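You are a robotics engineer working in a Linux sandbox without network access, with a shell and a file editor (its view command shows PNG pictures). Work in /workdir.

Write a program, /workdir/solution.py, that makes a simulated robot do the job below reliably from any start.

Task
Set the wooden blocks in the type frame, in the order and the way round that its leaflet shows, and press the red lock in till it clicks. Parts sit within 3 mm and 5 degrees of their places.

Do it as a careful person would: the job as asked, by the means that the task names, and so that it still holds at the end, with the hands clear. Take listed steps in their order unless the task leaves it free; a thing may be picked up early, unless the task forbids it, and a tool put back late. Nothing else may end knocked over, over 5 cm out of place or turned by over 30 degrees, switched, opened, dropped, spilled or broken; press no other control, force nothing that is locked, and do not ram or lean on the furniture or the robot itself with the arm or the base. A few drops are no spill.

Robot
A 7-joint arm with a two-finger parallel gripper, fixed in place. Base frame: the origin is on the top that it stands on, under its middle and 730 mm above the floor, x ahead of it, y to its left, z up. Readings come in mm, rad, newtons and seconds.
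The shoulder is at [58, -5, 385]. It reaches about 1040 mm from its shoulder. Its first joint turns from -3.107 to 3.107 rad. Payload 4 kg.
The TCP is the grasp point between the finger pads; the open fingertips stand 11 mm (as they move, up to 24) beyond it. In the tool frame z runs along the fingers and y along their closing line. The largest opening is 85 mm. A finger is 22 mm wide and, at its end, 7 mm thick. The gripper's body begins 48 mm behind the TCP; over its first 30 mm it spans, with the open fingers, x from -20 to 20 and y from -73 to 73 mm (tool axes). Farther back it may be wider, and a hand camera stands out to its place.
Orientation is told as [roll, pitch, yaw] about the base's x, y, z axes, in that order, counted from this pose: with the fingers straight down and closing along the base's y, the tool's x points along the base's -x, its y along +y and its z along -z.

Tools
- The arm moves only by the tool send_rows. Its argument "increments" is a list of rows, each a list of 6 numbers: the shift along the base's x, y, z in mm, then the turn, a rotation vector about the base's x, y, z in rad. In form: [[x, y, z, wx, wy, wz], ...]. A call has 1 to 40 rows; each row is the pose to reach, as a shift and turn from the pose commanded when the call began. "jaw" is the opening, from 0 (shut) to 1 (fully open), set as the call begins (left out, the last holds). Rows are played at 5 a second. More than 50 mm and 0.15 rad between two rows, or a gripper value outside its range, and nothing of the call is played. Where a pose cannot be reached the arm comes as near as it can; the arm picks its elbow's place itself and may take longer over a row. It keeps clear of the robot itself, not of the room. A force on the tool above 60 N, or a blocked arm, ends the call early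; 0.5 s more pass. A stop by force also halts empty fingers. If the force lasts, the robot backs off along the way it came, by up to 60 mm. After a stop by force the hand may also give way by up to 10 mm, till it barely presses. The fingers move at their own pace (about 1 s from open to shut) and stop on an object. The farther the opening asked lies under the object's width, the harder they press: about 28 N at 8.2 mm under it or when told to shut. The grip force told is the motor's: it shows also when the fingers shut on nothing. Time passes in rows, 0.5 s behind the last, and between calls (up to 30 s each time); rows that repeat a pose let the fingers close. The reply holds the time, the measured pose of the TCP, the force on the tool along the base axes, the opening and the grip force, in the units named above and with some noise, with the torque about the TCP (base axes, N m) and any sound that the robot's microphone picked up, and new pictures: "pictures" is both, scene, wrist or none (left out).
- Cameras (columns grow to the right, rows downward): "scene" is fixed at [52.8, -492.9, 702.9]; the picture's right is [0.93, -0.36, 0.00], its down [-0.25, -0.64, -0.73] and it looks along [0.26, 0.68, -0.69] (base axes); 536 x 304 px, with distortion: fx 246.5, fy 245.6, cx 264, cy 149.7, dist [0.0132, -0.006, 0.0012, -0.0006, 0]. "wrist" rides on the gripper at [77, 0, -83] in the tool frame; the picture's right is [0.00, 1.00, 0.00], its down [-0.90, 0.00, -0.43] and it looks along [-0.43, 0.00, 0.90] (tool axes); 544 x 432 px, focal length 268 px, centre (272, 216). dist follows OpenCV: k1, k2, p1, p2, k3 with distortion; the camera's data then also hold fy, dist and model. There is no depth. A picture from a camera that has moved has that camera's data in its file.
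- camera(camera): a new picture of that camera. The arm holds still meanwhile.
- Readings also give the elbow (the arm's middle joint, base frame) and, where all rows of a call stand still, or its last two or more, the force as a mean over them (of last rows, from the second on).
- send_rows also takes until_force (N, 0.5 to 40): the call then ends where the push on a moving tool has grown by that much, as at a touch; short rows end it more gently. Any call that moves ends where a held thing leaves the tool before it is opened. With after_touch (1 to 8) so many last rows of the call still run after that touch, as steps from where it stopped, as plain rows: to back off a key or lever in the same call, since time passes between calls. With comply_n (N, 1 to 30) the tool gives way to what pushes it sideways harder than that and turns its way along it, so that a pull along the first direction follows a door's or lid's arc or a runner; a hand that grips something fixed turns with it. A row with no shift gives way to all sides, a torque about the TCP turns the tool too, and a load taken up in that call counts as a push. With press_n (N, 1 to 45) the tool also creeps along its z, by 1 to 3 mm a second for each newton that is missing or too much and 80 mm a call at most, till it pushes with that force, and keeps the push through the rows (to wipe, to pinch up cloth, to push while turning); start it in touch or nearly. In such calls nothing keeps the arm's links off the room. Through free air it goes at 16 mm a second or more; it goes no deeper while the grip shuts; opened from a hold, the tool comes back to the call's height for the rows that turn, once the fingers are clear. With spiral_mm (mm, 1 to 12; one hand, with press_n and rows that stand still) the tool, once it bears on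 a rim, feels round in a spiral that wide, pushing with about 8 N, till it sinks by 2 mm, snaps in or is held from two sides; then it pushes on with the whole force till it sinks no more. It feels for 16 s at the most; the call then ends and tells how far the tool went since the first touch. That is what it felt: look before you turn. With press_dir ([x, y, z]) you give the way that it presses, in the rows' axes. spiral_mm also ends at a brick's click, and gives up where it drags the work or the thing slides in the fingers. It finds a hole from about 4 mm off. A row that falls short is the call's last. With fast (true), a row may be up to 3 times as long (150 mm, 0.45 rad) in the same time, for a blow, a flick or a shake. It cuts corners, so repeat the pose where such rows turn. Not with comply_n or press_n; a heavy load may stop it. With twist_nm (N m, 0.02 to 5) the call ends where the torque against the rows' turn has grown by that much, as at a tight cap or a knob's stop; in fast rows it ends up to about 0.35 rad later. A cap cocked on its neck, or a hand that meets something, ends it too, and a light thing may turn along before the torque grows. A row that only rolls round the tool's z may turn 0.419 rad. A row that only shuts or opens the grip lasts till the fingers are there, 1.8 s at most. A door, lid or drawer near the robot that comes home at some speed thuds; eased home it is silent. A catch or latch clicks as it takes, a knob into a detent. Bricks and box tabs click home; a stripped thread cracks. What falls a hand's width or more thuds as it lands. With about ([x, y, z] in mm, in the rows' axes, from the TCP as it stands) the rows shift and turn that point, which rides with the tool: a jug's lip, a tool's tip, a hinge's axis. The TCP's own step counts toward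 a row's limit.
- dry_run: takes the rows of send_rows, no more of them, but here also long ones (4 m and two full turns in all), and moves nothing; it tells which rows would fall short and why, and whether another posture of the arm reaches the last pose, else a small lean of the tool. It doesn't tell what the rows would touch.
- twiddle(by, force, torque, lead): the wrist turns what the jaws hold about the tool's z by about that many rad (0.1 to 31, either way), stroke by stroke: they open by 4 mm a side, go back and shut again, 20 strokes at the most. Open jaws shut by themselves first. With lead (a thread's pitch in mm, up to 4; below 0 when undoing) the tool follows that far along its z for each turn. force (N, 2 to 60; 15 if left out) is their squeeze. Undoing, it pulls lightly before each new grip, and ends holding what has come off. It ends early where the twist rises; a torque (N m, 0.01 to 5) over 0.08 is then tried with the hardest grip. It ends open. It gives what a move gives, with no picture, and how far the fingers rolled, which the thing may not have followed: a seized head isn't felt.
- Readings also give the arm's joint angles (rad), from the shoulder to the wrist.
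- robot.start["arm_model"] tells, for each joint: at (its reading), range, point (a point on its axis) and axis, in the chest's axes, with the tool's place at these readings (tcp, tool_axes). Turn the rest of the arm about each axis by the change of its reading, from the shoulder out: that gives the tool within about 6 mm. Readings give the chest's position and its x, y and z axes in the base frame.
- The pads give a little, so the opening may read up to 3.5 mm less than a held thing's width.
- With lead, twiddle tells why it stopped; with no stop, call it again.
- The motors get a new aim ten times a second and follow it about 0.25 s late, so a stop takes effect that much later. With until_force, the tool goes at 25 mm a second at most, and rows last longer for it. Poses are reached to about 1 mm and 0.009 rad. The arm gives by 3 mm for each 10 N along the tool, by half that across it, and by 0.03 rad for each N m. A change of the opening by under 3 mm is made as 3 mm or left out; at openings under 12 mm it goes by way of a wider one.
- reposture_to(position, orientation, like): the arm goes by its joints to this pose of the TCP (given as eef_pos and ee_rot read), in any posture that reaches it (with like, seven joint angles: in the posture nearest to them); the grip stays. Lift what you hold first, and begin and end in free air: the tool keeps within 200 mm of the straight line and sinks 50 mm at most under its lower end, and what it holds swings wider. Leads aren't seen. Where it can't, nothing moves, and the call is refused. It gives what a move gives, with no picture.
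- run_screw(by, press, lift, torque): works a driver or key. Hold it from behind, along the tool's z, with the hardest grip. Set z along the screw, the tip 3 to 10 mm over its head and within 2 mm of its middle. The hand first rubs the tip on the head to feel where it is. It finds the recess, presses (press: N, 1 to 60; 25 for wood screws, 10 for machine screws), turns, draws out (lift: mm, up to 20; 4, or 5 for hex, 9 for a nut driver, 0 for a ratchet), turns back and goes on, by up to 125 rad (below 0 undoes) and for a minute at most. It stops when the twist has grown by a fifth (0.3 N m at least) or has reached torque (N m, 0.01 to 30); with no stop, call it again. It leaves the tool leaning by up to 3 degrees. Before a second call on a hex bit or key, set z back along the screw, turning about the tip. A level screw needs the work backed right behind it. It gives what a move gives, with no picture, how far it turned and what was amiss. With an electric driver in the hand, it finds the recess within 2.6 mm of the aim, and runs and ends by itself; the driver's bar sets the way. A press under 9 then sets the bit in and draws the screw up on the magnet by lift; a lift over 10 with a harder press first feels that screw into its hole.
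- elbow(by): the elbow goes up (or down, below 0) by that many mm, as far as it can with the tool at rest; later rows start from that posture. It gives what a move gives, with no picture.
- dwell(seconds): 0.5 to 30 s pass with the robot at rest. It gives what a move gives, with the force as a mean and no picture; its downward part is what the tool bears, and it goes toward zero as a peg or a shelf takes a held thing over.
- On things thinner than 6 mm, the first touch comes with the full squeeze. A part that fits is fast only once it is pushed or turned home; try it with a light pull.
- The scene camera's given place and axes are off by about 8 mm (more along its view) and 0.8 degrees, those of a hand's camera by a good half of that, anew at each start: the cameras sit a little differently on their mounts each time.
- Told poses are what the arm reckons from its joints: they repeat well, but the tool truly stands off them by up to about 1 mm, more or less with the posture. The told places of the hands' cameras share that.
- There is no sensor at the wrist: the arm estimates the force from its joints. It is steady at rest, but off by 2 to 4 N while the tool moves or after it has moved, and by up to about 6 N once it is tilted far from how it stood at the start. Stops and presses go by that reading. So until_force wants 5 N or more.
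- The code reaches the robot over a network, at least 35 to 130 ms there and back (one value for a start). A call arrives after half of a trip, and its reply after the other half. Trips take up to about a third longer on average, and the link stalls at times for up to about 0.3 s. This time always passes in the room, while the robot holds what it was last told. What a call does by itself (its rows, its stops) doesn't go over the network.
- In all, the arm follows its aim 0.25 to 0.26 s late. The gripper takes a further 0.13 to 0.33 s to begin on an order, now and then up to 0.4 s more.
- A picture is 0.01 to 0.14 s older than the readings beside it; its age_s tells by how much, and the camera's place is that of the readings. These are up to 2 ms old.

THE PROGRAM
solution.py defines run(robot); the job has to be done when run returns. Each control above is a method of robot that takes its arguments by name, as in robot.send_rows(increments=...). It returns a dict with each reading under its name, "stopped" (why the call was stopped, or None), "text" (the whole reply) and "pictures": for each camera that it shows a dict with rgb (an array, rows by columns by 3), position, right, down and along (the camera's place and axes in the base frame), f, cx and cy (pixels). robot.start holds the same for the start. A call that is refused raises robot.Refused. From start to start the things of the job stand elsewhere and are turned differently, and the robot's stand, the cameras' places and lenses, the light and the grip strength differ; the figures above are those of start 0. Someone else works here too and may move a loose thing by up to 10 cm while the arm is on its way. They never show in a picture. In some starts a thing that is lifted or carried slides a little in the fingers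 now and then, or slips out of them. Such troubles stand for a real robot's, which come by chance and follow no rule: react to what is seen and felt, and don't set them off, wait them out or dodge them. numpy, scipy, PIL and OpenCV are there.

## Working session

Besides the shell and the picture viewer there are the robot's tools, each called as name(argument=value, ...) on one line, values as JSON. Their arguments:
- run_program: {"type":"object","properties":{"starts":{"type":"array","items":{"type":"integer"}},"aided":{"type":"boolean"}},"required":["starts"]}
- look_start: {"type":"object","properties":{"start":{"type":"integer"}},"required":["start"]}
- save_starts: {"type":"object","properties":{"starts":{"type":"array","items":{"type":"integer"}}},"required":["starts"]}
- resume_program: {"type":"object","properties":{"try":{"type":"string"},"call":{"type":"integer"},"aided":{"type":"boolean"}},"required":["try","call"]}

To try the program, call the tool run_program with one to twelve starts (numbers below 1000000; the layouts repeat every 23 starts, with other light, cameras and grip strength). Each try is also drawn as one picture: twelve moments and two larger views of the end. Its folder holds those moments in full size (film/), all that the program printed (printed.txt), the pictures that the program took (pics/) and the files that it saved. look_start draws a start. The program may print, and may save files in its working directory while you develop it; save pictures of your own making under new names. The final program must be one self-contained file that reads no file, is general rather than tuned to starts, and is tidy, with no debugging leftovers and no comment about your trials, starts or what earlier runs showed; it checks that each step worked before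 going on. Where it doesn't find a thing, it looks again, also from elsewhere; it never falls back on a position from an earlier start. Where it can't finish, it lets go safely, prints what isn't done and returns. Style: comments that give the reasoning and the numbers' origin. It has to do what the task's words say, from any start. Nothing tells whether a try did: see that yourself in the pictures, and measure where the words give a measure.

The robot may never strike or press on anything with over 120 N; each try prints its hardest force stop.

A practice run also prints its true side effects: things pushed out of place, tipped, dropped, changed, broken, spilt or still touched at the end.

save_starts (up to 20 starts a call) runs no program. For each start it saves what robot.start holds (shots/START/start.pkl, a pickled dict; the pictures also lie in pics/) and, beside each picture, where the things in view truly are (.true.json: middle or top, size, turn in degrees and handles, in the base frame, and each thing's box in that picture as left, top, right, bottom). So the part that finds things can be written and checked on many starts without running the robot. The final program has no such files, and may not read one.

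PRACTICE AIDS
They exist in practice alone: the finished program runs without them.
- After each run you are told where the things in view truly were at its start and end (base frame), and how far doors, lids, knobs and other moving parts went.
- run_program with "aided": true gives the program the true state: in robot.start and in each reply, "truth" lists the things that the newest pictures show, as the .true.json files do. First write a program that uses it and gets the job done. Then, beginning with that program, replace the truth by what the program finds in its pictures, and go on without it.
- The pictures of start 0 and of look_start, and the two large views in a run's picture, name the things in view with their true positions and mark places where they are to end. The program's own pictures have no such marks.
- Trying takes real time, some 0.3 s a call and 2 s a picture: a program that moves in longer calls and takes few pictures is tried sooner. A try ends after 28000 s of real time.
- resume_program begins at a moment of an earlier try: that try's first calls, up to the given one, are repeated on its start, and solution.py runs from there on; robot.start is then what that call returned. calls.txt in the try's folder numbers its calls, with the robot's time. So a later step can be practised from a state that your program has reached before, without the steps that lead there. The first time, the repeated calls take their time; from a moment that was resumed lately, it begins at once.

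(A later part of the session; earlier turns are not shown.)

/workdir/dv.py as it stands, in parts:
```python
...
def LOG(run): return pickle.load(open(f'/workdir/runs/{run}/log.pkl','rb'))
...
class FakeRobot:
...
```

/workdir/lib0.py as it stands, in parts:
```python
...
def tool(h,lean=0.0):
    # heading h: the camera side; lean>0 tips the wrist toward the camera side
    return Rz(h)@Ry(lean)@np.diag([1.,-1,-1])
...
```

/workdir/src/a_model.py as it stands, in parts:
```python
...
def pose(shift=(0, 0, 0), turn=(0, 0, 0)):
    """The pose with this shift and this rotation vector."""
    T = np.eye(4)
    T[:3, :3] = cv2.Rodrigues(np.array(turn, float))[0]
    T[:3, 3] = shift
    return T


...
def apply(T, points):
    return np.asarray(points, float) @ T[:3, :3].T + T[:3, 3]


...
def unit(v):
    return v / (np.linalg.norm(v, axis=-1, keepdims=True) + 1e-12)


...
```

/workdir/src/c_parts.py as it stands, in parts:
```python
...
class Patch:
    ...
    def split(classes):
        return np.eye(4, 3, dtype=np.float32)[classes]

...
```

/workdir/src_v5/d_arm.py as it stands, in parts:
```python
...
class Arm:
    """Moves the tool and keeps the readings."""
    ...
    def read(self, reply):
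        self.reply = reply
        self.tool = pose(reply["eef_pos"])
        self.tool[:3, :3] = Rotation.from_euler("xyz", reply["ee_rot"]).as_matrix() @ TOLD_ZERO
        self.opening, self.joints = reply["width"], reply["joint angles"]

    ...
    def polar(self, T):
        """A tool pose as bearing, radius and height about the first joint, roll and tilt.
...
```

run_program(starts=[65,88,92,93,94,95,96,97])

```text
start 65: the program ran to its end; ended at 495 s after 188 calls; force stops 0; side effects: none; picture: runs/034_start65/film.png
truly, at the start (base frame, mm): drop block middle [366.0, 445.0, 12.0], turned -26.0 degrees; letter t block middle [41.0, 343.0, 12.0], turned 22.0 degrees; letter n block middle [276.0, 130.0, 12.0], turned 140.0 degrees; letter i block middle [-103.0, 178.0, 12.0], turned 41.0 degrees; letter r block middle [222.0, 468.0, 12.0], turned -150.0 degrees; letter p block middle [146.0, 156.0, 12.0], turned 55.0 degrees; leaf block middle [335.0, 258.0, 12.0], turned 154.0 degrees; red lock middle [395.0, 371.0, 10.0], turned -165.0 degrees; scrap tray middle [438.0, 559.0, 13.0], turned 45.0 degrees; long clamp bar middle [668.0, 591.0, 5.0], turned 47.0 degrees
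truly, at the end (base frame, mm): drop block middle [89.0, 208.0, 20.0], turned 45.0 degrees; letter t block middle [109.0, 229.0, 20.0], turned 45.0 degrees; letter n block middle [134.0, 255.0, 20.0], turned -135.0 degrees; letter i block middle [-103.0, 178.0, 12.0], turned 41.0 degrees; letter r block middle [222.0, 468.0, 12.0], turned -150.0 degrees; letter p block middle [146.0, 156.0, 12.0], turned 55.0 degrees; leaf block middle [335.0, 258.0, 12.0], turned 154.0 degrees; red lock middle [395.0, 371.0, 10.0], turned -165.0 degrees; type leaflet middle [-162.0, 401.0, 133.0], turned 52.0 degrees; kit box inner wall middle [-292.0, -214.0, 2.0], turned to 0.0 degrees (shut 90.0, open 0.0)
truly, parts that move: kit box inner wall turns from 90 (shut) to 0 (open) degrees: 0 at the start, 0 to 0 on the way, 0 at the end
Not done: the fingers can't get at the I.  The lock is not pressed in; blocks not set: I, R, P, leaf.

start 88: the program ran to its end; ended at 502 s after 248 calls; force stops 0; side effects: none; picture: runs/034_start88/film.png
truly, at the start (base frame, mm): drop block middle [366.0, 445.0, 12.0], turned -26.0 degrees; letter t block middle [41.0, 343.0, 12.0], turned 22.0 degrees; letter n block middle [276.0, 130.0, 12.0], turned 140.0 degrees; letter i block middle [-103.0, 178.0, 12.0], turned 41.0 degrees; letter r block middle [222.0, 468.0, 12.0], turned -150.0 degrees; letter p block middle [146.0, 156.0, 12.0], turned 55.0 degrees; leaf block middle [335.0, 258.0, 12.0], turned 154.0 degrees; red lock middle [395.0, 371.0, 10.0], turned -165.0 degrees; type leaflet middle [-162.0, 401.0, 133.0], turned 52.0 degrees
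truly, at the end (base frame, mm): drop block middle [42.0, 162.0, 20.0], turned 45.0 degrees; letter t block middle [62.0, 183.0, 20.0], turned 45.0 degrees; letter n block middle [87.0, 208.0, 20.0], turned -135.0 degrees; letter i block middle [109.0, 229.0, 20.0], turned -135.0 degrees; letter r block middle [128.0, 248.0, 20.0], turned 45.0 degrees; letter p block middle [153.0, 274.0, 20.0], turned 45.0 degrees; leaf block middle [181.0, 302.0, 20.0], turned 45.0 degrees; red lock middle [206.0, 327.0, 18.0], turned -135.0 degrees; type leaflet middle [-162.0, 401.0, 133.0], turned 52.0 degrees
truly, parts that move: kit box inner wall turns from 90 (shut) to 0 (open) degrees: 0 at the start, 0 to 0 on the way, 0 at the end; kit box front wall turns from 90 (shut) to 0 (open) degrees: -0 at the start, -0 to -0 on the way, -0 at the end

start 92: the program ran to its end; ended at 428 s after 216 calls; force stops 0; side effects: none; picture: runs/034_start92/film.png
truly, at the start (base frame, mm): drop block middle [492.0, 72.0, 12.0], turned 168.0 degrees; letter t block middle [320.0, 199.0, 12.0], turned -72.0 degrees; letter n block middle [662.0, 216.0, 12.0], turned -72.0 degrees; letter i block middle [174.0, -27.0, 12.0], turned 149.0 degrees; letter r block middle [612.0, 288.0, 12.0], turned -18.0 degrees; letter p block middle [302.0, -189.0, 12.0], turned -27.0 degrees; leaf block middle [342.0, -25.0, 12.0], turned -105.0 degrees; red lock middle [396.0, 66.0, 10.0], turned -51.0 degrees; type leaflet middle [230.0, 339.0, 133.0], turned 56.0 degrees
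truly, at the end (base frame, mm): drop block middle [254.0, 21.0, 20.0], turned 45.0 degrees; letter t block middle [275.0, 41.0, 20.0], turned 45.0 degrees; letter n block middle [300.0, 66.0, 20.0], turned 45.0 degrees; letter i block middle [321.0, 87.0, 20.0], turned 45.0 degrees; letter r block middle [341.0, 107.0, 20.0], turned 45.0 degrees; letter p block middle [366.0, 133.0, 20.0], turned 45.0 degrees; leaf block middle [394.0, 161.0, 20.0], turned 45.0 degrees; red lock middle [419.0, 185.0, 18.0], turned 45.0 degrees; type leaflet middle [188.0, 359.0, 133.0], turned 61.0 degrees; scrap tray middle [650.0, 417.0, 13.0], turned 45.0 degrees
truly, parts that move: kit box inner wall turns from 90 (shut) to 0 (open) degrees: 0 at the start, 0 to 0 on the way, 0 at the end; kit box wall top turns from 90 (shut) to 0 (open) degrees: -0 at the start, -0 to -0 on the way, -0 at the end; kit box left front ear turns from 90 (shut) to 0 (open) degrees: -0 at the start, -0 to -0 on the way, -0 at the end

start 93: the program ran to its end; ended at 368 s after 199 calls; force stops 0; side effects: none; picture: runs/034_start93/film.png
truly, at the start (base frame, mm): drop block middle [390.0, 298.0, 12.0], turned -31.0 degrees; letter t block middle [460.0, 83.0, 12.0], turned -42.0 degrees; letter n block middle [462.0, -28.0, 12.0], turned -131.0 degrees; letter i block middle [173.0, -25.0, 12.0], turned 20.0 degrees; letter r block middle [354.0, -3.0, 12.0], turned -61.0 degrees; letter p block middle [236.0, -176.0, 12.0], turned -96.0 degrees; leaf block middle [567.0, 137.0, 12.0], turned -3.0 degrees; red lock middle [285.0, -60.0, 10.0], turned 49.0 degrees
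truly, at the end (base frame, mm): drop block middle [254.0, 21.0, 20.0], turned 45.0 degrees; letter t block middle [275.0, 41.0, 20.0], turned 45.0 degrees; letter n block middle [300.0, 67.0, 20.0], turned -135.0 degrees; letter i block middle [321.0, 87.0, 20.0], turned 45.0 degrees; letter r block middle [340.0, 108.0, 20.0], turned 45.0 degrees; letter p block middle [366.0, 132.0, 20.0], turned 45.0 degrees; leaf block middle [393.0, 160.0, 20.0], turned 45.0 degrees; red lock middle [419.0, 185.0, 18.0], turned -135.0 degrees; type leaflet middle [163.0, 408.0, 133.0], turned 41.0 degrees; scrap tray middle [650.0, 417.0, 13.0], turned 45.0 degrees
truly, parts that move: kit box inner wall turns from 90 (shut) to 0 (open) degrees: 0 at the start, 0 to 0 on the way, 0 at the end; kit box wall top turns from 90 (shut) to 0 (open) degrees: -0 at the start, -0 to -0 on the way, -0 at the end

start 94: the program ran to its end; ended at 357 s after 189 calls; force stops 0; side effects: none; picture: runs/034_start94/film.png
truly, at the start (base frame, mm): drop block middle [644.0, -277.0, 12.0], turned -115.0 degrees; letter t block middle [478.0, -304.0, 12.0], turned -136.0 degrees; letter n block middle [241.0, -295.0, 12.0], turned -161.0 degrees; letter i block middle [396.0, -290.0, 12.0], turned 86.0 degrees; letter r block middle [631.0, -166.0, 12.0], turned -147.0 degrees; letter p block middle [297.0, -95.0, 12.0], turned 126.0 degrees; leaf block middle [184.0, -376.0, 12.0], turned 139.0 degrees; red lock middle [546.0, -103.0, 10.0], turned 27.0 degrees; type leaflet middle [432.0, 70.0, 133.0], turned -4.0 degrees
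truly, at the end (base frame, mm): drop block middle [244.0, -215.0, 20.0], turned 0.0 degrees; letter t block middle [274.0, -215.0, 20.0], turned 0.0 degrees; letter n block middle [309.0, -215.0, 20.0], turned 0.0 degrees; letter i block middle [339.0, -215.0, 20.0], turned 180.0 degrees; letter r block middle [367.0, -215.0, 20.0], turned 0.0 degrees; letter p block middle [403.0, -215.0, 20.0], turned 0.0 degrees; leaf block middle [442.0, -215.0, 20.0], turned 0.0 degrees; red lock middle [477.0, -215.0, 18.0], turned 0.0 degrees; type leaflet middle [432.0, 70.0, 133.0], turned -4.0 degrees; scrap tray middle [805.0, -215.0, 13.0], turned 0.0 degrees

start 95: the program ran to its end; ended at 277 s after 166 calls; force stops 0; side effects: none; picture: runs/034_start95/film.png
truly, at the start (base frame, mm): drop block middle [358.0, 434.0, 12.0], turned -107.0 degrees; letter t block middle [93.0, 319.0, 12.0], turned 85.0 degrees; letter n block middle [183.0, 452.0, 12.0], turned 132.0 degrees; letter i block middle [585.0, 315.0, 12.0], turned -43.0 degrees; letter r block middle [468.0, 182.0, 12.0], turned -139.0 degrees; letter p block middle [571.0, 477.0, 12.0], turned -126.0 degrees; leaf block middle [475.0, 484.0, 12.0], turned 122.0 degrees; red lock middle [282.0, 404.0, 10.0], turned 67.0 degrees; type leaflet middle [454.0, 16.0, 133.0], turned -175.0 degrees
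truly, at the end (base frame, mm): drop block middle [455.0, 315.0, 20.0], turned 180.0 degrees; letter t block middle [426.0, 315.0, 20.0], turned 180.0 degrees; letter n block middle [391.0, 315.0, 20.0], turned 0.0 degrees; letter i block middle [361.0, 315.0, 20.0], turned 0.0 degrees; letter r block middle [333.0, 315.0, 20.0], turned 180.0 degrees; letter p block middle [298.0, 315.0, 20.0], turned 180.0 degrees; leaf block middle [258.0, 315.0, 20.0], turned 180.0 degrees; red lock middle [223.0, 315.0, 18.0], turned 0.0 degrees; scrap tray middle [-105.0, 315.0, 13.0], turned -180.0 degrees; type leaflet middle [454.0, 16.0, 133.0], turned -175.0 degrees
truly, parts that move: kit box inner wall turns from 90 (shut) to 0 (open) degrees: 0 at the start, 0 to 0 on the way, 0 at the end; kit box wall top turns from 90 (shut) to 0 (open) degrees: -0 at the start, -0 to -0 on the way, -0 at the end; kit box front wall turns from 90 (shut) to 0 (open) degrees: -0 at the start, -0 to -0 on the way, -0 at the end; kit box left front ear turns from 90 (shut) to 0 (open) degrees: -0 at the start, -0 to -0 on the way, -0 at the end

start 96: the program ran to its end; ended at 333 s after 184 calls; force stops 0; side effects: none; picture: runs/034_start96/film.png
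truly, at the start (base frame, mm): drop block middle [599.0, 73.0, 12.0], turned 82.0 degrees; letter t block middle [556.0, 180.0, 12.0], turned 65.0 degrees; letter n block middle [356.0, 156.0, 12.0], turned -51.0 degrees; letter i block middle [247.0, -68.0, 12.0], turned -114.0 degrees; letter r block middle [473.0, 319.0, 12.0], turned 94.0 degrees; letter p block middle [477.0, 67.0, 12.0], turned -84.0 degrees; leaf block middle [461.0, -85.0, 12.0], turned 142.0 degrees; red lock middle [592.0, 243.0, 10.0], turned -140.0 degrees
truly, at the end (base frame, mm): drop block middle [289.0, -14.0, 20.0], turned 45.0 degrees; letter t block middle [310.0, 6.0, 20.0], turned 45.0 degrees; letter n block middle [336.0, 31.0, 20.0], turned 45.0 degrees; letter i block middle [356.0, 52.0, 20.0], turned -135.0 degrees; letter r block middle [376.0, 72.0, 20.0], turned 45.0 degrees; letter p block middle [401.0, 97.0, 20.0], turned 45.0 degrees; leaf block middle [429.0, 125.0, 20.0], turned 45.0 degrees; red lock middle [454.0, 150.0, 18.0], turned -135.0 degrees; type leaflet middle [252.0, 314.0, 133.0], turned 48.0 degrees; scrap tray middle [686.0, 382.0, 13.0], turned 45.0 degrees

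start 97: the program ran to its end; ended at 459 s after 252 calls; force stops 0; side effects: none; picture: runs/034_start97/film.png
truly, at the start (base frame, mm): drop block middle [703.0, 283.0, 12.0], turned -144.0 degrees; letter t block middle [390.0, 351.0, 12.0], turned -73.0 degrees; letter n block middle [426.0, 98.0, 12.0], turned -47.0 degrees; letter i block middle [197.0, 95.0, 12.0], turned -102.0 degrees; letter r block middle [582.0, 105.0, 12.0], turned -136.0 degrees; letter p block middle [505.0, 90.0, 12.0], turned 47.0 degrees; leaf block middle [247.0, 184.0, 12.0], turned -111.0 degrees; red lock middle [619.0, 347.0, 10.0], turned -138.0 degrees
truly, at the end (base frame, mm): drop block middle [289.0, 56.0, 20.0], turned 45.0 degrees; letter t block middle [310.0, 77.0, 20.0], turned 45.0 degrees; letter n block middle [335.0, 102.0, 20.0], turned 45.0 degrees; letter i block middle [356.0, 123.0, 20.0], turned -135.0 degrees; letter r block middle [376.0, 143.0, 20.0], turned 45.0 degrees; letter p block middle [401.0, 168.0, 20.0], turned 45.0 degrees; leaf block middle [429.0, 196.0, 20.0], turned 45.0 degrees; red lock middle [454.0, 221.0, 18.0], turned -135.0 degrees; type leaflet middle [204.0, 465.0, 133.0], turned 40.0 degrees; scrap tray middle [686.0, 453.0, 13.0], turned 45.0 degrees
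```

```bash
cd /workdir && cat rep.py; cat runs/034_start92/printed.txt; cut -c1-170 runs/034_start92/notes.txt | grep -v '^fit \|^frame\|camera' | head -90
```

```text
from dv import *
import re
def report(run,first=0,last=9999,verbose=False):
    L=LOG(run); cur=0; tr={}; prev=None; seen=0; stops=0
    for line in open(f'runs/{run}/notes.txt'):
        line=line.rstrip(); m=re.match(r'\s+#(\d+)',line)
        if m:
            cur=int(m.group(1))
            for t in L[cur][2].get('truth') or []: tr[NAMES.get(t['name'],t['name'])]=t
            if not(first<=cur<=last): continue
            if verbose: print(line[:150])
            elif ('stopped' in line and 'changed by as much' not in line and 'left the tool' not in line) or 'out of reach' in line:
                stops+=1
                if stops<4: print(line[:190])
            continue
        if not(first<=cur<=last): continue
        if not verbose and re.match(r'(fit |frame|slid|recognise|stock|fit_all|down 0 \[ *[\d.]+ +-?[\d.]+ +-?[01]\.|in hand (0\.[789]|1)\S* \[ *\S+ +\S+ +-?0\.)',line): continue
        w=[x for x in re.split(r'\s+',line) if x in BY]
        ex=''
        if w and re.search('EXAMINE|FOUND|FORGET|TAKE|fit ',line) and w[0] in tr:
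            t=tr[w[0]]; ex=' <true %s y%.0f t%.0f>'%(np.array(t['centre']).astype(int),t['yaw'],t.get('tilt',0))
        if line.startswith('TAKE'): line=' '.join(line.split()[:6])
        s=re.sub(r'\s+',' ',line)[:140]+ex
        if s==prev: seen+=1; continue
        if seen: print('   (x%d)'%seen); seen=0
        prev=s; print(cur,s)
    if seen: print('   (x%d)'%seen)
if __name__=='__main__':
    a=sys.argv[1:]
    if len(a)>1 and a[1].isdigit(): report(a[0],int(a[1]),int(a[2]),len(a)>3)
    else:
        for r in a: print('==',r); report(r)
   #1 t=2 4  [517.1, 110.9, 289.6] F [-0.7, 1.2, -0.5] w 85.2 
   #2 elbow t=6 [517.0, 110.7, 290.1] [265.9, -1.8, 752.1] ['out of reach, approached as far as the arm can: row 1']
   #3 t=8 8 {'jaw': 1.0} [355.1, 170.9, 290.5] F [-1.7, 0.8, 1.0] w 85.2 
   #5 t=11 8 {'jaw': 1.0} [412.7, 126.2, 290.2] F [-0.9, -0.3, -1.2] w 85.2 
   #6 t=13 8 {'jaw': 1.0} [461.9, 65.3, 290.7] F [-0.3, -0.3, -1.1] w 85.2 
   #8 t=15 7 {'jaw': 1.0} [415.1, 54.8, 290.0] F [-1.2, 0.1, 0.3] w 85.2 
   #9 t=17 7 {'jaw': 1.0} [369.4, 43.9, 289.9] F [0.1, 0.0, -1.0] w 85.2 
calibrate 18 0.96 [-2.44  1.39 -4.58] [ 5.18  1.05 -1.01]
stock 7 0.9 1.0 0.0
leaflet 0.9855633 [109.62 148.03]
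leaflet 0.9855633 [109.62 148.03]
leaflet 0.9855633 [109.62 148.03]
calibrate 21 0.97 [-2.64  1.25 -4.51] [ 5.14  1.58 -1.43]
fit_all [335.68 103.46] 44.81 ['P']
   #11 t=50 8 {'jaw': 1.0} [519.8, 146.1, 168.9] F [1.0, 0.6, 0.2] w 85.2 
   #13 t=52 7 {'jaw': 1.0} [335.8, 103.2, 170.3] F [-1.0, 2.4, -1.5] w 85.2 
   #15 t=55 10 {'jaw': 1.0} [349.8, 40.4, 170.1] F [0.7, 0.9, -0.5] w 85.2 
   #16 t=58 10 {'jaw': 1.0} [349.4, -24.1, 170.0] F [-1.8, -1.2, -1.0] w 85.2 
   #18 t=60 9 {'jaw': 1.0} [519.3, 145.1, 169.5] F [-0.7, 1.8, 1.4] w 85.2 
calibrate 42 0.96 [-2.87  1.03 -4.18] [ 4.4   2.29 -3.19]
fit_all [335.61 103.08] 45.01 ['P']
TAKE drop axis 1 cost 14.4 64 [-7.69  0.   23.69]
   #20 t=66 8 {'jaw': 0.75} [506.2, 107.0, 123.9] F [-1.2, 1.3, 1.6] w 64.4 
   #21 t=68 8 {'jaw': 0.75} [491.1, 72.2, 77.9] F [1.5, 1.9, -1.3] w 64.4 
recognise [('drop', 0.91), ('drop', 0.6)]
   #23 t=70 1  [490.5, 73.1, 60.7] F [-0.2, 3.4, -0.6] w 64.4 
   #24 t=72 9 {'until_force': 8} [490.9, 73.2, 34.9] F [-0.5, -0.1, -0.3] w 64.4 
   #25 t=74 1 {'jaw': 0.47} [490.8, 73.2, 35.2] F [-0.6, -0.1, 0.0] w 50.1 
   #26 t=76 4  [490.7, 73.1, 77.5] F [-1.0, 1.8, -2.6] w 50.1 
   #27 t=78 9  [368.1, 46.4, 77.4] F [-0.1, 2.1, 0.6] w 50.1 
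   #28 elbow t=82 [368.2, 46.3, 77.2] [287.9, 206.0, 672.2] ['out of reach, approached as far as the arm can: row 1']
   #29 t=84 8  [258.4, 26.2, 76.9] F [0.9, -0.2, 1.7] w 50.1 
in hand 0.82 [-0.04 -0.48  0.  ] [-0.02  0.02  0.01]
   #31 t=87 6 {'until_force': 8} [259.2, 26.5, 55.9] F [-1.0, -0.5, 2.2] w 50.1 
   #32 t=88 1  [259.1, 26.5, 56.0] F [-0.9, -0.2, 2.4] w 50.1 
   #33 t=90 10 {'until_force': 6} [259.4, 26.4, 43.3] F [-0.4, -0.2, 2.3] w 50.1 ["stopped in row 10: the force on the tool changed by as much as was asked; the commanded
down 0 [ 6.14 -0.34  0.1 ]
   #34 t=92 5 {'until_force': 8} [254.9, 22.2, 43.5] F [-0.2, -0.8, 0.8] w 50.1 
slid [-0.01 -0.17  0.3 ]
   #35 t=93 1 {'jaw': 0.68} [254.8, 22.3, 43.9] F [-0.4, 0.7, 1.2] w 58.8 
   #36 t=94 2  [254.9, 22.5, 77.6] F [0.1, 1.0, 0.3] w 58.8 
TAKE T axis 1 cost 7.1 64 [ 3.12  0.   24.33]
   #38 t=98 10 {'jaw': 0.75} [320.7, 197.9, 76.5] F [1.1, 1.6, -1.4] w 64.0 
recognise [('T', 0.86), ('I', 0.68), ('T', 0.63)]
   #40 t=100 1  [320.3, 196.5, 59.8] F [0.3, -1.2, 0.6] w 64.0 
   #41 t=103 9 {'until_force': 8} [320.3, 196.8, 35.3] F [-1.1, -0.6, -0.1] w 64.0 
   #42 t=104 1 {'jaw': 0.47} [320.3, 196.8, 35.4] F [-0.6, -0.4, -0.1] w 50.1 
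   #43 t=106 4  [320.2, 196.7, 77.8] F [0.6, 0.6, -0.1] w 50.1 
   #44 t=108 8  [310.9, 115.2, 77.1] F [0.8, 0.6, 1.4] w 50.1 
   #45 elbow t=110 [310.9, 115.6, 77.4] [358.1, 19.1, 682.1] ['out of reach, approached as far as the arm can: row 1']
   #46 t=112 8  [280.8, 48.5, 77.0] F [-0.6, -1.2, 0.3] w 50.1 
in hand 0.88 [-0.68 -0.42  0.01] [ 0.08 -0.07 -0.01]
   #48 t=115 6 {'until_force': 8} [281.2, 48.7, 56.2] F [0.5, 0.0, 0.2] w 50.1 
   #49 t=116 1  [281.4, 48.8, 56.4] F [0.7, -0.2, 0.3] w 50.1 
   #50 t=119 11 {'until_force': 6} [281.9, 48.8, 43.4] F [1.0, 1.7, 1.5] w 50.1 ["stopped in row 11: the force on the tool changed by as much as was asked; the commanded 
down 0 [6.4  0.11 0.02]
   #51 t=120 5 {'until_force': 8} [277.3, 43.8, 44.3] F [2.1, -0.2, 1.0] w 50.1 
slid [-0.34 -0.34  0.91]
   #52 t=121 1 {'jaw': 0.68} [277.1, 43.7, 44.2] F [1.7, -0.4, 1.2] w 58.8 
   #53 t=122 2  [276.9, 43.7, 77.7] F [0.6, 0.5, 0.6] w 58.8 
TAKE N axis 1 cost 2.7 64 [ 1.16  0.   23.56]
   #55 t=126 8 {'jaw': 0.75} [475.9, 115.7, 76.7] F [-0.5, 0.2, -0.1] w 64.0 
   #56 t=128 8 {'jaw': 0.75} [663.6, 214.7, 75.1] F [0.2, 0.7, -0.2] w 64.0 
recognise [('N', 0.88), ('I', 0.64)]
   #58 t=130 1  [663.5, 214.9, 59.6] F [-1.0, 0.3, 0.9] w 64.0 
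   #59 t=132 9 {'until_force': 8} [662.8, 214.6, 33.3] F [0.1, -0.2, 1.6] w 64.0 
   #60 t=134 1 {'jaw': 0.47} [662.8, 214.6, 33.4] F [0.1, -0.3, 1.9] w 50.1 
   #61 t=135 4  [663.1, 215.2, 75.5] F [0.9, 1.0, -0.6] w 50.1 
   #62 t=137 8  [485.0, 138.7, 75.8] F [-0.7, 0.2, 1.0] w 50.1 
   #63 t=140 8  [305.4, 72.7, 76.0] F [-0.2, 1.1, 2.0] w 50.1 
in hand 0.86 [-0.14  0.09  0.01] [-0.02  0.01 -0.  ]
   #65 t=142 6 {'until_force': 8} [305.2, 72.3, 53.6] F [-2.4, 2.4, 0.1] w 50.1 
   #66 t=143 1  [305.4, 72.4, 54.0] F [-2.0, 2.5, 0.3] w 50.1 
   #67 t=146 10 {'until_force': 6} [305.9, 72.5, 41.7] F [1.4, 1.8, 0.3] w 50.1 ["stopped in row 10: the force on the tool changed by as much as was asked; the commanded 
down 0 [ 6.33 -0.37  0.29]
   #68 t=147 5 {'until_force': 8} [301.4, 67.9, 41.7] F [1.6, 0.0, -0.6] w 50.1 
slid [-0.27 -0.24  0.3 ]
   #69 t=149 1 {'jaw': 0.68} [301.2, 68.0, 41.7] F [1.5, -0.1, -0.3] w 58.8 
   #70 t=150 2  [301.1, 68.2, 76.0] F [-0.7, -0.5, -0.9] w 58.8 
TAKE I axis 1 cost 6.9 64 [ 2.99  0.   17.46]
   #72 t=156 11 {'jaw': 0.75} [177.7, -30.1, 70.0] F [-2.4, -1.3, -0.1] w 64.0 
recognise [('I', 0.83)]
   #74 t=158 1  [178.4, -29.0, 52.2] F [0.4, -1.2, -0.6] w 64.0 
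   #75 t=160 9 {'until_force': 8} [178.9, -30.3, 27.5] F [-0.7, 0.5, 1.0] w 64.0 
   #76 t=162 1 {'jaw': 0.47} [178.9, -30.3, 27.6] F [-0.9, 0.3, 1.0] w 50.1 
   #77 t=163 4  [178.9, -30.2, 70.3] F [0.0, -1.2, -0.8] w 50.1 
SET DOWN I [ 321.51 -109.05   10.5 ] [0. 0. 1.]
   #78 t=166 7  [247.4, -62.8, 69.9] F [-0.9, -0.2, 1.0] w 40.0 ['stopped in row 7: the held thing left the tool; the commanded pose is now the measured one']
LOST I
   #79 t=167 1 {'jaw': 0.68} [247.5, -63.0, 69.9] F [-1.2, -0.6, 0.7] w 58.0 
```

View /workdir/runs/034_start92/film.png

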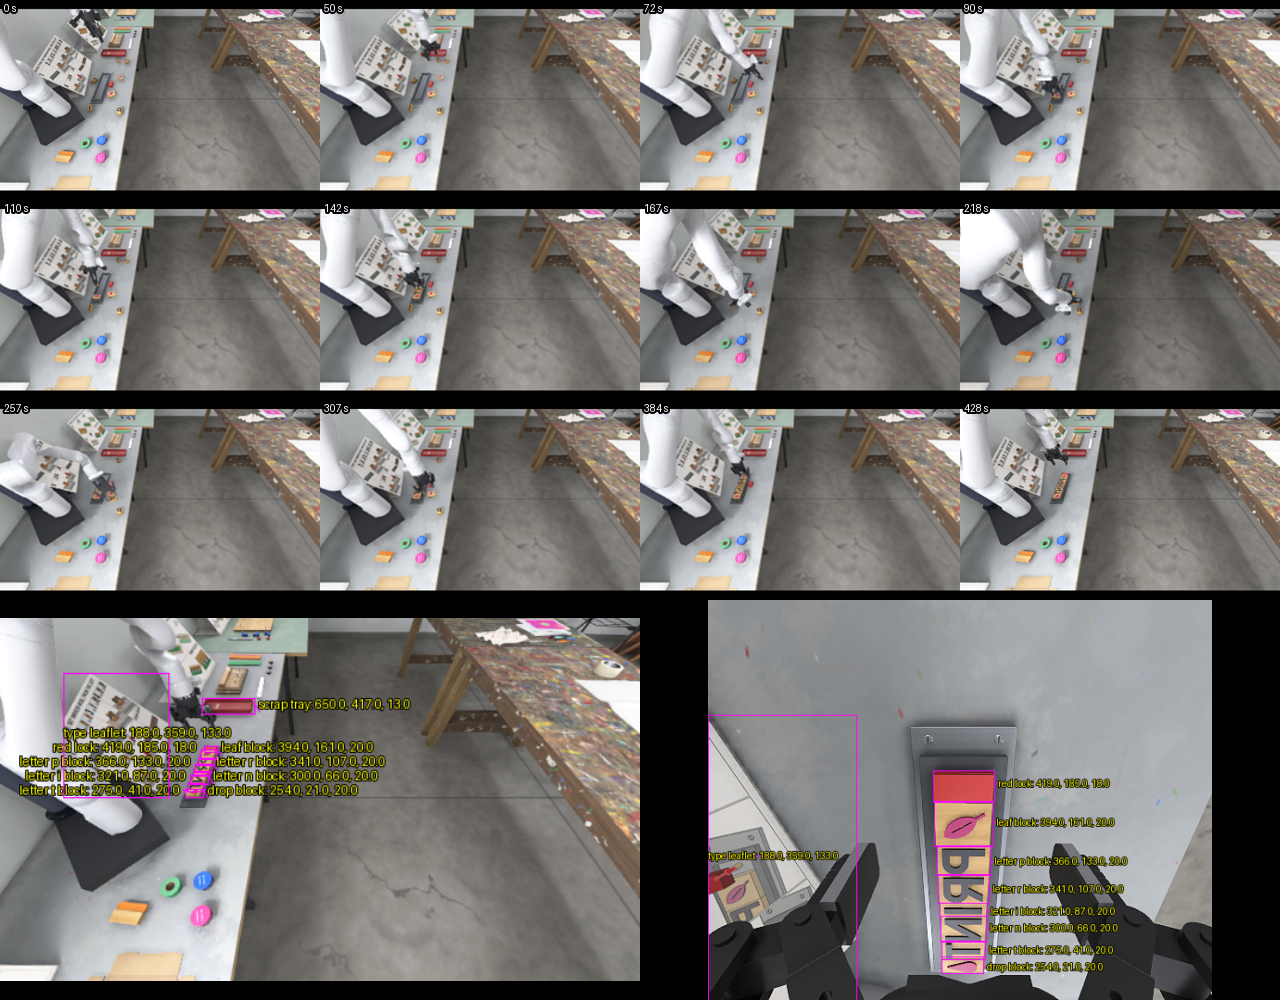

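```bash
cd /workdir && export OMP_NUM_THREADS=1 && python3 rep.py 034_start92 78 150 | cut -c1-150; cat > t45.py <<'EOF'
from dv import *
run=sys.argv[1]; L=LOG(run); arm=Arm(FakeRobot(L[0][2]))
for i,(n,k,r) in enumerate(L):
    if int(sys.argv[2])<=i<=int(sys.argv[3]) and n!='camera':
        arm.read(r); p=arm.polar(arm.tool)
        wrist = arm.tool[:3, 3] - arm.hand * arm.tool[:3, 2]; across = unit(np.cross(Z, wrist - arm.shoulder))
        print(i,n[:5],len(k.get('increments',[])),'t%.0f'%r['clock'],p,'elb',np.array(r['elbow']).astype(int),'side %.0f'%((r['elbow']-arm.shoulder)@across),np.array(r['joint angles']),'F',r['force'])
EOF
python3 t45.py 034_start92 95 150
```

```text
78 LOST I
82  FOUND P
   #89 elbow t=184 [318.7, -49.6, 170.3] [203.2, -101.8, 766.9] ['out of reach, approached as far as the arm can: row 1']
91 EXAMINE [209.49 -22. 10.5 ] 3 I 0.66 [212.15 -26.12 14.95] [-0.98 -0.16 0.13] 0.27
91 TAKE I axis 1 cost 39.5
   #92 elbow t=196 [307.4, -94.8, 169.7] [191.8, -100.1, 771.8] ['out of reach, approached as far as the arm can: row 1']
99 SET DOWN I [ 321.51 -109.05 9.5 ] [-1. 0. 0.]
104 TAKE I axis 1 cost 22.5
106 UNWOUND [-0.29, 0.496, 0.017, 2.4, -0.026, 0.237, -1.977]
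   #108 elbow t=234 [328.8, -88.4, 113.9] [264.8, -154.9, 718.1] ['out of reach, approached as far as the arm can: row 1']
115 SET DOWN I [ 321.51 -109.05 10.5 ] [0. 0. 1.]
123 TAKE I axis 1 cost 1.6
141 TAKE R axis 1 cost 0.3
143 UNWOUND [-0.347, 0.499, -0.049, 2.393, 0.08, 0.248, 1.908]
96 send_ 1 t204 [ -0.23 154.86  59.    -1.13   0.17   0.61] elb [ 230 -315  605] side -28 [-1.06  1.02 -0.07  2.44 -0.95  0.36  0.64] F [0.6, 0.0, -0.5]
97 send_ 9 t207 [ -0.23 154.64  34.9   -1.13   0.17   0.61] elb [ 223 -338  574] side -46 [-1.11  1.11 -0.13  2.42 -0.99  0.28  0.69] F [-2.0, 1.5, -0.8]
98 send_ 1 t208 [ -0.23 154.55  35.1   -1.13   0.18   0.62] elb [ 222 -340  573] side -45 [-1.11  1.11 -0.13  2.42 -0.99  0.29  0.7 ] F [-2.4, 2.2, -0.3]
99 send_ 4 t210 [ -0.22 155.11  77.6   -1.14   0.18   0.61] elb [ 227 -298  628] side -18 [-1.04  0.95 -0.04  2.46 -0.91  0.41  0.6 ] F [-0.7, 1.3, -1.0]
100 send_ 8 t212 [ -0.41 282.85  73.    -1.95   0.     0.46] elb [ 206 -289  653] side -60 [-1.09  0.88 -0.22  2.45 -1.94  0.31  0.55] F [0.7, 0.1, -0.5]
102 send_ 19 t216 [ -0.41 281.82  31.9   -1.95  -0.01   0.47] elb [ 249 -302  608] side -34 [-1.    1.01 -0.1   2.43 -2.07  0.43  0.71] F [0.7, 0.3, 1.0]
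103 send_ 1 t218 [ -0.41 281.69  31.8   -1.95  -0.01   0.47] elb [ 248 -302  607] side -35 [-1.    1.01 -0.1   2.43 -2.07  0.43  0.71] F [0.7, 0.3, -0.2]
104 send_ 2 t219 [ -0.4  281.88  72.7   -1.95  -0.     0.47] elb [ 205 -290  652] side -62 [-1.09  0.88 -0.23  2.45 -1.92  0.3   0.52] F [-0.6, -0.1, -2.3]
105 send_ 4 t222 [ -0.3  279.71 139.9   -2.     0.01   0.  ] elb [ 229 -145  742] side -90 [-0.68  0.56 -0.51  2.39 -2.29 -0.36  0.27] F [1.7, -0.7, -1.1]
106 repos 0 t230 [ -0.3  279.2  140.2   -2.01   0.01   0.  ] elb [251 -61 755] side -3 [-0.29  0.5   0.02  2.4  -0.03  0.24 -1.98] F [1.4, 0.3, 0.3]
107 send_ 9 t232 [ -0.32 283.63 114.5   -0.87   0.     0.22] elb [ 239 -208  704] side -104 [-0.84  0.72 -0.5   2.24  0.41  0.44 -1.15] F [-0.6, 1.0, 0.6]
108 elbow 0 t234 [ -0.32 283.09 113.9   -0.87   0.     0.22] elb [ 264 -154  718] side -44 [-0.62  0.66 -0.2   2.25 -0.07  0.41 -0.67] F [-1.7, 2.3, -0.6]
109 send_ 8 t236 [ -0.33 286.93  90.7    0.14  -0.     0.41] elb [ 335 -151  665] side -65 [-0.48  0.85 -0.27  1.98  0.33  0.78 -0.22] F [-1.2, -0.7, 0.6]
110 send_ 8 t239 [ -0.35 289.48  68.     1.14   0.     0.6 ] elb [402 -41 625] side -62 [-0.1   0.96 -0.23  2.01  0.79  0.86 -0.01] F [-1.7, -1.1, 1.8]
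112 send_ 1 t240 [ -0.35 288.89  51.4    1.13   0.     0.6 ] elb [411 -41 611] side -64 [-0.1   1.01 -0.23  2.    0.81  0.84 -0.05] F [-0.4, -0.3, -0.2]
113 send_ 9 t243 [ -0.35 289.36  26.5    1.13   0.     0.6 ] elb [425 -36 589] side -60 [-0.08  1.07 -0.2   1.98  0.84  0.8  -0.08] F [0.8, -1.0, 1.1]
114 send_ 1 t244 [ -0.34 289.42  26.7    1.12   0.     0.6 ] elb [426 -38 589] side -60 [-0.09  1.07 -0.2   1.98  0.83  0.8  -0.07] F [0.5, -0.6, 1.8]
115 send_ 4 t246 [ -0.34 288.88  68.7    1.12   0.     0.6 ] elb [402 -43 626] side -65 [-0.11  0.96 -0.24  2.01  0.78  0.87 -0.02] F [1.3, -0.7, 2.2]
116 send_ 11 t249 [ -0.34 410.01  68.9    0.48  -0.     0.17] elb [ 347 -158  649] side -70 [-0.49  0.9  -0.29  1.82  0.49  0.67 -0.  ] F [-0.3, -1.8, 0.5]
117 send_ 11 t252 [ -0.34 409.72  69.1   -0.7   -0.    -0.62] elb [387 141 610] side 121 [ 0.42  1.    0.49  2.35 -0.44 -0.41 -0.8 ] F [1.7, 2.8, -0.1]
118 elbow 0 t254 [ -0.34 409.87  68.8   -0.7   -0.    -0.61] elb [393  85 627] side 65 [ 0.27  0.95  0.28  2.34 -0.74 -0.51 -0.46] F [1.5, 1.9, 1.2]
119 send_ 10 t257 [ -0.34 275.81  67.    -1.23  -0.    -0.97] elb [137 408 317] side 304 [ 1.41  1.72  1.15  2.25 -1.07  0.7  -1.15] F [1.4, 1.9, 0.0]
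121 send_ 18 t262 [ -0.32 275.69  25.7   -1.27   0.    -0.94] elb [142 402 297] side 300 [ 1.39  1.77  1.07  2.19 -1.13  0.7  -1.22] F [1.0, 1.4, 3.2]
122 send_ 1 t263 [ -0.32 275.31  24.8   -1.27   0.01  -0.94] elb [142 402 297] side 300 [ 1.39  1.77  1.07  2.19 -1.13  0.7  -1.22] F [-0.6, 1.7, 0.6]
123 send_ 2 t264 [ -0.33 275.97  68.1   -1.26   0.01  -0.95] elb [146 409 331] side 303 [ 1.39  1.69  1.15  2.25 -1.06  0.69 -1.16] F [0.7, 0.5, 0.6]
124 elbow 0 t269 [ -0.33 276.23  67.7   -1.26   0.01  -0.95] elb [308 308 526] side 131 [ 0.91  1.22  0.45  2.23  0.76  0.46 -3.  ] F [-0.9, 1.0, 2.0]
125 send_ 8 t271 [ -0.41 284.75  75.1   -1.15   0.    -0.01] elb [365   2 674] side 122 [ 0.03  0.8   0.6   2.42  1.59 -0.41 -2.74] F [-0.4, -0.6, 0.4]
127 send_ 1 t273 [ -0.39 282.4   58.3   -1.2    0.    -0.01] elb [382   5 656] side 125 [ 0.04  0.86  0.58  2.42  1.44 -0.43 -2.65] F [-2.5, 0.7, 0.5]
128 send_ 9 t276 [ -0.39 282.17  32.9   -1.2    0.    -0.01] elb [407   8 621] side 138 [ 0.04  0.96  0.59  2.42  1.27 -0.49 -2.51] F [-2.0, 1.2, 1.2]
129 send_ 1 t277 [ -0.39 282.47  33.3   -1.2   -0.    -0.  ] elb [405   5 625] side 134 [ 0.04  0.95  0.57  2.41  1.31 -0.47 -2.54] F [-0.1, 2.2, 2.8]
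130 send_ 4 t278 [ -0.39 282.22  75.2   -1.2    0.    -0.  ] elb [362   0 678] side 113 [ 0.02  0.79  0.56  2.42  1.59 -0.39 -2.79] F [0.6, 0.1, 1.2]
131 elbow 0 t280 [ -0.39 282.32  75.    -1.2    0.    -0.  ] elb [342 -48 693] side 60 [-0.15  0.74  0.32  2.42  1.61 -0.21 -2.81] F [0.4, -1.1, 0.8]
132 send_ 10 t283 [ -0.01 282.71  75.    -0.33   0.     0.  ] elb [340  17 699] side 19 [ 0.08  0.73  0.12  2.41  1.71 -0.08 -2.04] F [1.0, 0.5, -2.8]
133 send_ 9 t285 [  0.34 283.22  75.5    0.45   0.     0.  ] elb [323  95 699] side 3 [ 0.37  0.73  0.04  2.4   2.01 -0.04 -1.56] F [0.7, 1.6, 0.6]
135 send_ 6 t288 [  0.34 282.56  53.8    0.44   0.     0.  ] elb [359  58 673] side -45 [ 0.21  0.81 -0.17  2.4   2.03  0.13 -1.58] F [-0.9, 1.5, -2.2]
136 send_ 1 t288 [  0.34 283.34  54.2    0.44   0.     0.  ] elb [359  60 675] side -40 [ 0.22  0.81 -0.15  2.4   2.06  0.12 -1.61] F [-1.0, 1.3, -1.8]
137 send_ 10 t291 [  0.34 282.85  41.2    0.45  -0.    -0.  ] elb [377  46 657] side -63 [ 0.16  0.87 -0.24  2.39  2.1   0.21 -1.64] F [0.7, 0.9, -1.2]
138 send_ 5 t293 [  0.33 277.02  41.7    0.45   0.     0.  ] elb [380  34 655] side -70 [ 0.12  0.88 -0.26  2.41  2.12  0.23 -1.65] F [0.9, 2.6, -0.1]
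139 send_ 1 t294 [  0.33 276.89  41.6    0.45   0.     0.  ] elb [380  34 654] side -70 [ 0.12  0.88 -0.26  2.41  2.12  0.23 -1.65] F [0.2, 2.1, -0.2]
140 send_ 2 t295 [  0.33 277.08  76.1    0.45   0.    -0.  ] elb [328  77 700] side -11 [ 0.3   0.73 -0.02  2.42  1.99  0.01 -1.53] F [-0.1, -0.8, -1.4]
142 send_ 7 t298 [ -0.3  279.85 140.8    1.98  -0.     0.  ] elb [260 -33 754] side 28 [-0.14  0.5   0.22  2.4   2.74 -0.27 -0.74] F [1.7, 1.4, 0.0]
143 repos 0 t307 [ -0.3  279.48 140.4    1.98  -0.    -0.  ] elb [247 -74 754] side -15 [-0.35  0.5  -0.05  2.39  0.08  0.25  1.91] F [-0.5, -0.3, 0.3]
144 send_ 11 t310 [  0.11 459.72 106.4    0.53  -0.     0.  ] elb [349  86 678] side 53 [ 0.31  0.79  0.3   1.82 -0.39  0.59  0.88] F [1.1, -1.6, 0.2]
145 send_ 10 t313 [  0.48 622.59  74.6   -0.8   -0.01   0.  ] elb [347 260 549] side 96 [ 0.75  1.16  0.61  1.14 -0.66  1.03 -0.41] F [-0.4, -2.5, -1.4]
147 send_ 1 t314 [  0.48 622.88  58.6   -0.78   0.     0.  ] elb [352 259 542] side 95 [ 0.74  1.18  0.59  1.15 -0.66  1.   -0.39] F [-0.5, -1.2, -0.8]
148 send_ 9 t317 [  0.48 621.94  33.1   -0.78   0.    -0.  ] elb [358 261 527] side 94 [ 0.73  1.22  0.57  1.15 -0.68  0.96 -0.38] F [1.0, -0.7, -0.5]
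149 send_ 1 t318 [  0.48 622.03  33.3   -0.78   0.    -0.  ] elb [358 261 527] side 94 [ 0.73  1.22  0.57  1.15 -0.68  0.95 -0.38] F [0.6, -0.6, -0.3]
150 send_ 4 t320 [  0.48 621.55  75.1   -0.78   0.     0.  ] elb [348 256 554] side 94 [ 0.74  1.15  0.59  1.16 -0.64  1.01 -0.39] F [-0.4, -0.4, -2.2]
```

```bash
cd /workdir && export OMP_NUM_THREADS=1 && cat > t46.py <<'EOF'
from dv import *
import os
def info(arm,r):
    arm.read(r); T=arm.tool; wrist=T[:3,3]-arm.hand*T[:3,2]; way=wrist-arm.shoulder; across=unit(np.cross(Z,way)); d=np.linalg.norm(way)
    bend=np.arccos(np.clip((d*d-arm.upper**2-arm.fore**2)/(2*arm.upper*arm.fore),-1,1)); sag=np.arctan2(arm.upper*np.sin(bend),arm.fore+arm.upper*np.cos(bend))
    fore=apply(pose(turn=sag*across),unit(way)); z=T[:3,2]
    return (r['elbow']-arm.shoulder)@across, np.arctan2(np.cross(fore,z)@across,fore@z), np.arcsin(z@across)
D=[]
for run in sorted(os.listdir('runs')):
    if not os.path.exists(f'runs/{run}/log.pkl') or run<sys.argv[1]: continue
    L=LOG(run); arm=Arm(FakeRobot(L[0][2])); prev=None; last=-9
    for i,(n,k,r) in enumerate(L):
        if n=='camera' or 'elbow' not in r: continue
        s,b,sd=info(arm,r); j=np.array(r['joint angles'])
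        if prev is not None and n=='send_rows':
            D.append((prev[0],s,prev[1],b,prev[2],sd,prev[3][5],j[5],len(k['increments'])))
            if abs(s)>165 and abs(s)-abs(prev[0])>25: print(run,i,len(k['increments']),'side %.0f>%.0f'%(prev[0],s),'z%.0f'%r['elbow'][2],'inplane %.2f>%.2f'%(prev[1],b),'sideways %.2f>%.2f'%(prev[2],sd),'j6 %.2f>%.2f'%(prev[3][5],j[5]),'j5 %.2f j7 %.2f'%(j[4],j[6]))
        prev=(s,b,sd,j)
D=np.array(D); np.save('tmp/elb.npy',D); print(len(D),np.percentile(abs(D[:,1]),[50,90,99,99.9]))
EOF
timeout 560 python3 t46.py 026
```

```text
032_start19 85 10 side -39>-192 z695 inplane 0.54>0.47 sideways -0.00>-0.00 j6 0.56>0.81 j5 0.97 j7 -0.98
032_start19 87 10 side -191>-252 z636 inplane 0.47>0.46 sideways -0.00>0.00 j6 0.81>1.03 j5 1.15 j7 -0.04
032_start19 89 10 side -209>-245 z622 inplane 0.46>0.56 sideways -0.00>-0.00 j6 0.85>1.09 j5 1.12 j7 0.95
032_start19 112 10 side -34>-191 z696 inplane 0.55>0.48 sideways -0.00>-0.00 j6 0.56>0.81 j5 0.97 j7 -0.98
032_start19 114 10 side -192>-250 z639 inplane 0.48>0.46 sideways -0.00>0.00 j6 0.80>1.02 j5 1.14 j7 -0.03
032_start19 116 10 side -207>-244 z623 inplane 0.46>0.56 sideways -0.00>0.00 j6 0.84>1.08 j5 1.11 j7 0.95
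032_start19 139 10 side -65>-190 z695 inplane 0.55>0.47 sideways -0.00>-0.00 j6 0.59>0.80 j5 0.97 j7 -0.97
032_start19 141 10 side -191>-249 z639 inplane 0.48>0.46 sideways -0.00>0.00 j6 0.80>1.02 j5 1.14 j7 -0.04
032_start19 143 10 side -206>-244 z623 inplane 0.46>0.56 sideways 0.00>0.00 j6 0.84>1.07 j5 1.11 j7 0.95
033_start19 87 9 side -110>-178 z702 inplane 0.50>0.49 sideways -0.00>-0.00 j6 0.61>0.77 j5 0.92 j7 0.52
033_start19 89 8 side -178>-219 z654 inplane 0.49>0.56 sideways -0.00>0.00 j6 0.77>0.97 j5 1.02 j7 1.03
033_start19 143 9 side -86>-173 z603 inplane -0.27>0.17 sideways 0.06>0.52 j6 -0.34>0.18 j5 0.34 j7 1.53
033_start19 158 9 side -71>-214 z601 inplane 0.34>-0.27 sideways 0.52>0.24 j6 0.45>-0.55 j5 -1.03 j7 2.08
033_start42 107 9 side -109>-179 z700 inplane 0.52>0.49 sideways 0.00>-0.00 j6 0.62>0.78 j5 0.93 j7 0.52
033_start42 109 8 side -179>-218 z654 inplane 0.49>0.56 sideways -0.00>0.00 j6 0.78>0.96 j5 1.03 j7 1.02
033_start42 145 11 side -86>-169 z590 inplane 0.41>0.56 sideways -0.09>0.00 j6 0.55>0.84 j5 0.98 j7 1.66
034_start65 133 10 side -82>-213 z674 inplane 0.47>0.49 sideways -0.00>-0.00 j6 0.53>0.89 j5 1.03 j7 -0.03
034_start65 136 8 side -213>-251 z613 inplane 0.49>0.56 sideways -0.00>0.00 j6 0.89>1.11 j5 1.13 j7 0.94
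034_start65 156 10 side -36>-201 z688 inplane 0.55>0.48 sideways -0.00>0.00 j6 0.55>0.83 j5 0.99 j7 -1.00
034_start65 158 10 side -200>-258 z627 inplane 0.48>0.47 sideways 0.00>0.00 j6 0.83>1.07 j5 1.16 j7 -0.05
034_start65 160 9 side -214>-248 z619 inplane 0.47>0.55 sideways 0.00>0.00 j6 0.87>1.09 j5 1.13 j7 0.93
034_start65 166 10 side -186>-215 z677 inplane 0.55>0.47 sideways -0.00>-0.00 j6 0.85>0.87 j5 1.04 j7 -0.06
034_start65 183 10 side -27>-201 z689 inplane 0.54>0.47 sideways -0.00>-0.01 j6 0.55>0.83 j5 1.01 j7 -1.02
034_start65 185 10 side -200>-258 z628 inplane 0.47>0.46 sideways -0.01>0.00 j6 0.83>1.06 j5 1.16 j7 -0.05
034_start65 187 9 side -214>-248 z617 inplane 0.46>0.56 sideways 0.00>0.00 j6 0.87>1.09 j5 1.12 j7 0.94
034_start88 79 9 side -104>-185 z697 inplane 0.50>0.49 sideways -0.01>-0.00 j6 0.60>0.80 j5 0.94 j7 0.49
034_start88 81 8 side -185>-218 z654 inplane 0.49>0.56 sideways -0.00>-0.00 j6 0.80>0.96 j5 1.03 j7 1.02
034_start88 105 9 side -104>-179 z702 inplane 0.49>0.49 sideways -0.00>-0.00 j6 0.59>0.77 j5 0.92 j7 0.51
034_start88 107 8 side -179>-219 z653 inplane 0.49>0.56 sideways -0.00>0.00 j6 0.77>0.97 j5 1.03 j7 1.02
034_start88 173 9 side -87>-172 z604 inplane -0.27>0.17 sideways 0.06>0.51 j6 -0.33>0.18 j5 0.31 j7 1.55
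034_start88 188 9 side -58>-214 z599 inplane 0.35>-0.26 sideways 0.51>0.25 j6 0.48>-0.54 j5 -1.04 j7 2.10
034_start92 27 9 side 21>190 z616 inplane -0.20>0.17 sideways -0.17>-0.35 j6 -0.22>0.37 j5 -1.11 j7 -0.73
034_start92 119 10 side 65>304 z317 inplane -0.44>0.39 sideways -0.54>-0.77 j6 -0.51>0.70 j5 -1.07 j7 -1.15
2059 [ 29.23 102.15 213.74 299.65]
```

```bash
cd /workdir && export OMP_NUM_THREADS=1 && cat > t47.py <<'EOF'
exec(open('t46.py').read().split('D=[]')[0])
for run in sorted(os.listdir('runs')):
    if not os.path.exists(f'runs/{run}/log.pkl') or run<sys.argv[1]: continue
    L=LOG(run); arm=Arm(FakeRobot(L[0][2])); out=[]; mx=0
    for i,(n,k,r) in enumerate(L):
        if n=='camera' or 'elbow' not in r: continue
        s,b,sd=info(arm,r); mx=max(mx,abs(s))
        if n=='send_rows' and len(k['increments'])==1 and 'jaw' in k and b<0.2 and abs(sd)>0.15: out.append('#%d(%.2f,%.2f,r%.0f,s%.0f)'%(i,b,sd,arm.polar(arm.tool)[1],s))
    if out: print(run,'max %.0f'%mx,*out)
EOF
timeout 560 python3 t47.py 016
```

```text
016_start26 max 183 #73(-0.15,0.18,r440,s-68) #222(0.05,-0.18,r332,s41)
016_start30 max 223 #56(-0.40,-0.16,r329,s214)
017_start28 max 312 #101(-0.76,0.67,r603,s-273) #188(0.08,-0.16,r173,s67) #256(-0.23,0.30,r472,s-39)
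017_start30 max 210 #135(-0.30,-0.59,r279,s194) #199(-0.70,0.42,r596,s-210)
017_start32 max 224 #137(-0.62,-0.73,r428,s-72) #250(0.18,-0.70,r337,s103)
018_start23 max 188 #68(-0.25,0.45,r281,s-4)
018_start24 max 177 #228(-0.03,-0.18,r234,s115)
019_start46 max 219 #33(-0.02,-0.24,r218,s64) #44(0.12,-0.20,r283,s38) #94(-0.25,0.45,r280,s-218)
019_start47 max 106 #132(-0.02,-0.18,r234,s34)
019_start51 max 197 #85(0.01,-0.21,r317,s61) #100(0.07,-0.15,r173,s46)
019_start52 max 109 #102(0.14,0.20,r164,s-33)
019_start53 max 243 #125(-0.28,-0.59,r280,s243)
019_start57 max 133 #33(-0.10,-0.23,r316,s58)
020_start72 max 210 #71(-0.54,-0.70,r459,s210) #188(-0.12,0.25,r386,s-79)
020_start76 max 255 #271(-1.16,0.48,r546,s-251)
021_start69 max 255 #16(-0.30,-0.18,r438,s-26) #31(-0.09,0.24,r326,s200) #33(0.03,0.24,r326,s192) #41(-0.06,0.24,r327,s188) #76(-0.23,0.45,r282,s214) #225(0.12,-0.20,r284,s49)
021_start74 max 163 #72(0.08,-0.15,r173,s46)
033_start19 max 219 #149(0.05,0.41,r177,s-127)
033_start42 max 218 #133(0.17,0.18,r286,s-64) #166(0.02,0.42,r177,s-8)
034_start88 max 219 #179(0.06,0.41,r177,s-127)
034_start92 max 304 #25(-0.31,-0.17,r437,s8) #42(-0.08,0.24,r326,s-71) #98(0.17,0.36,r155,s-45) #103(-0.22,0.46,r282,s-35)
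034_start93 max 130 #181(-0.03,-0.19,r233,s34)
```

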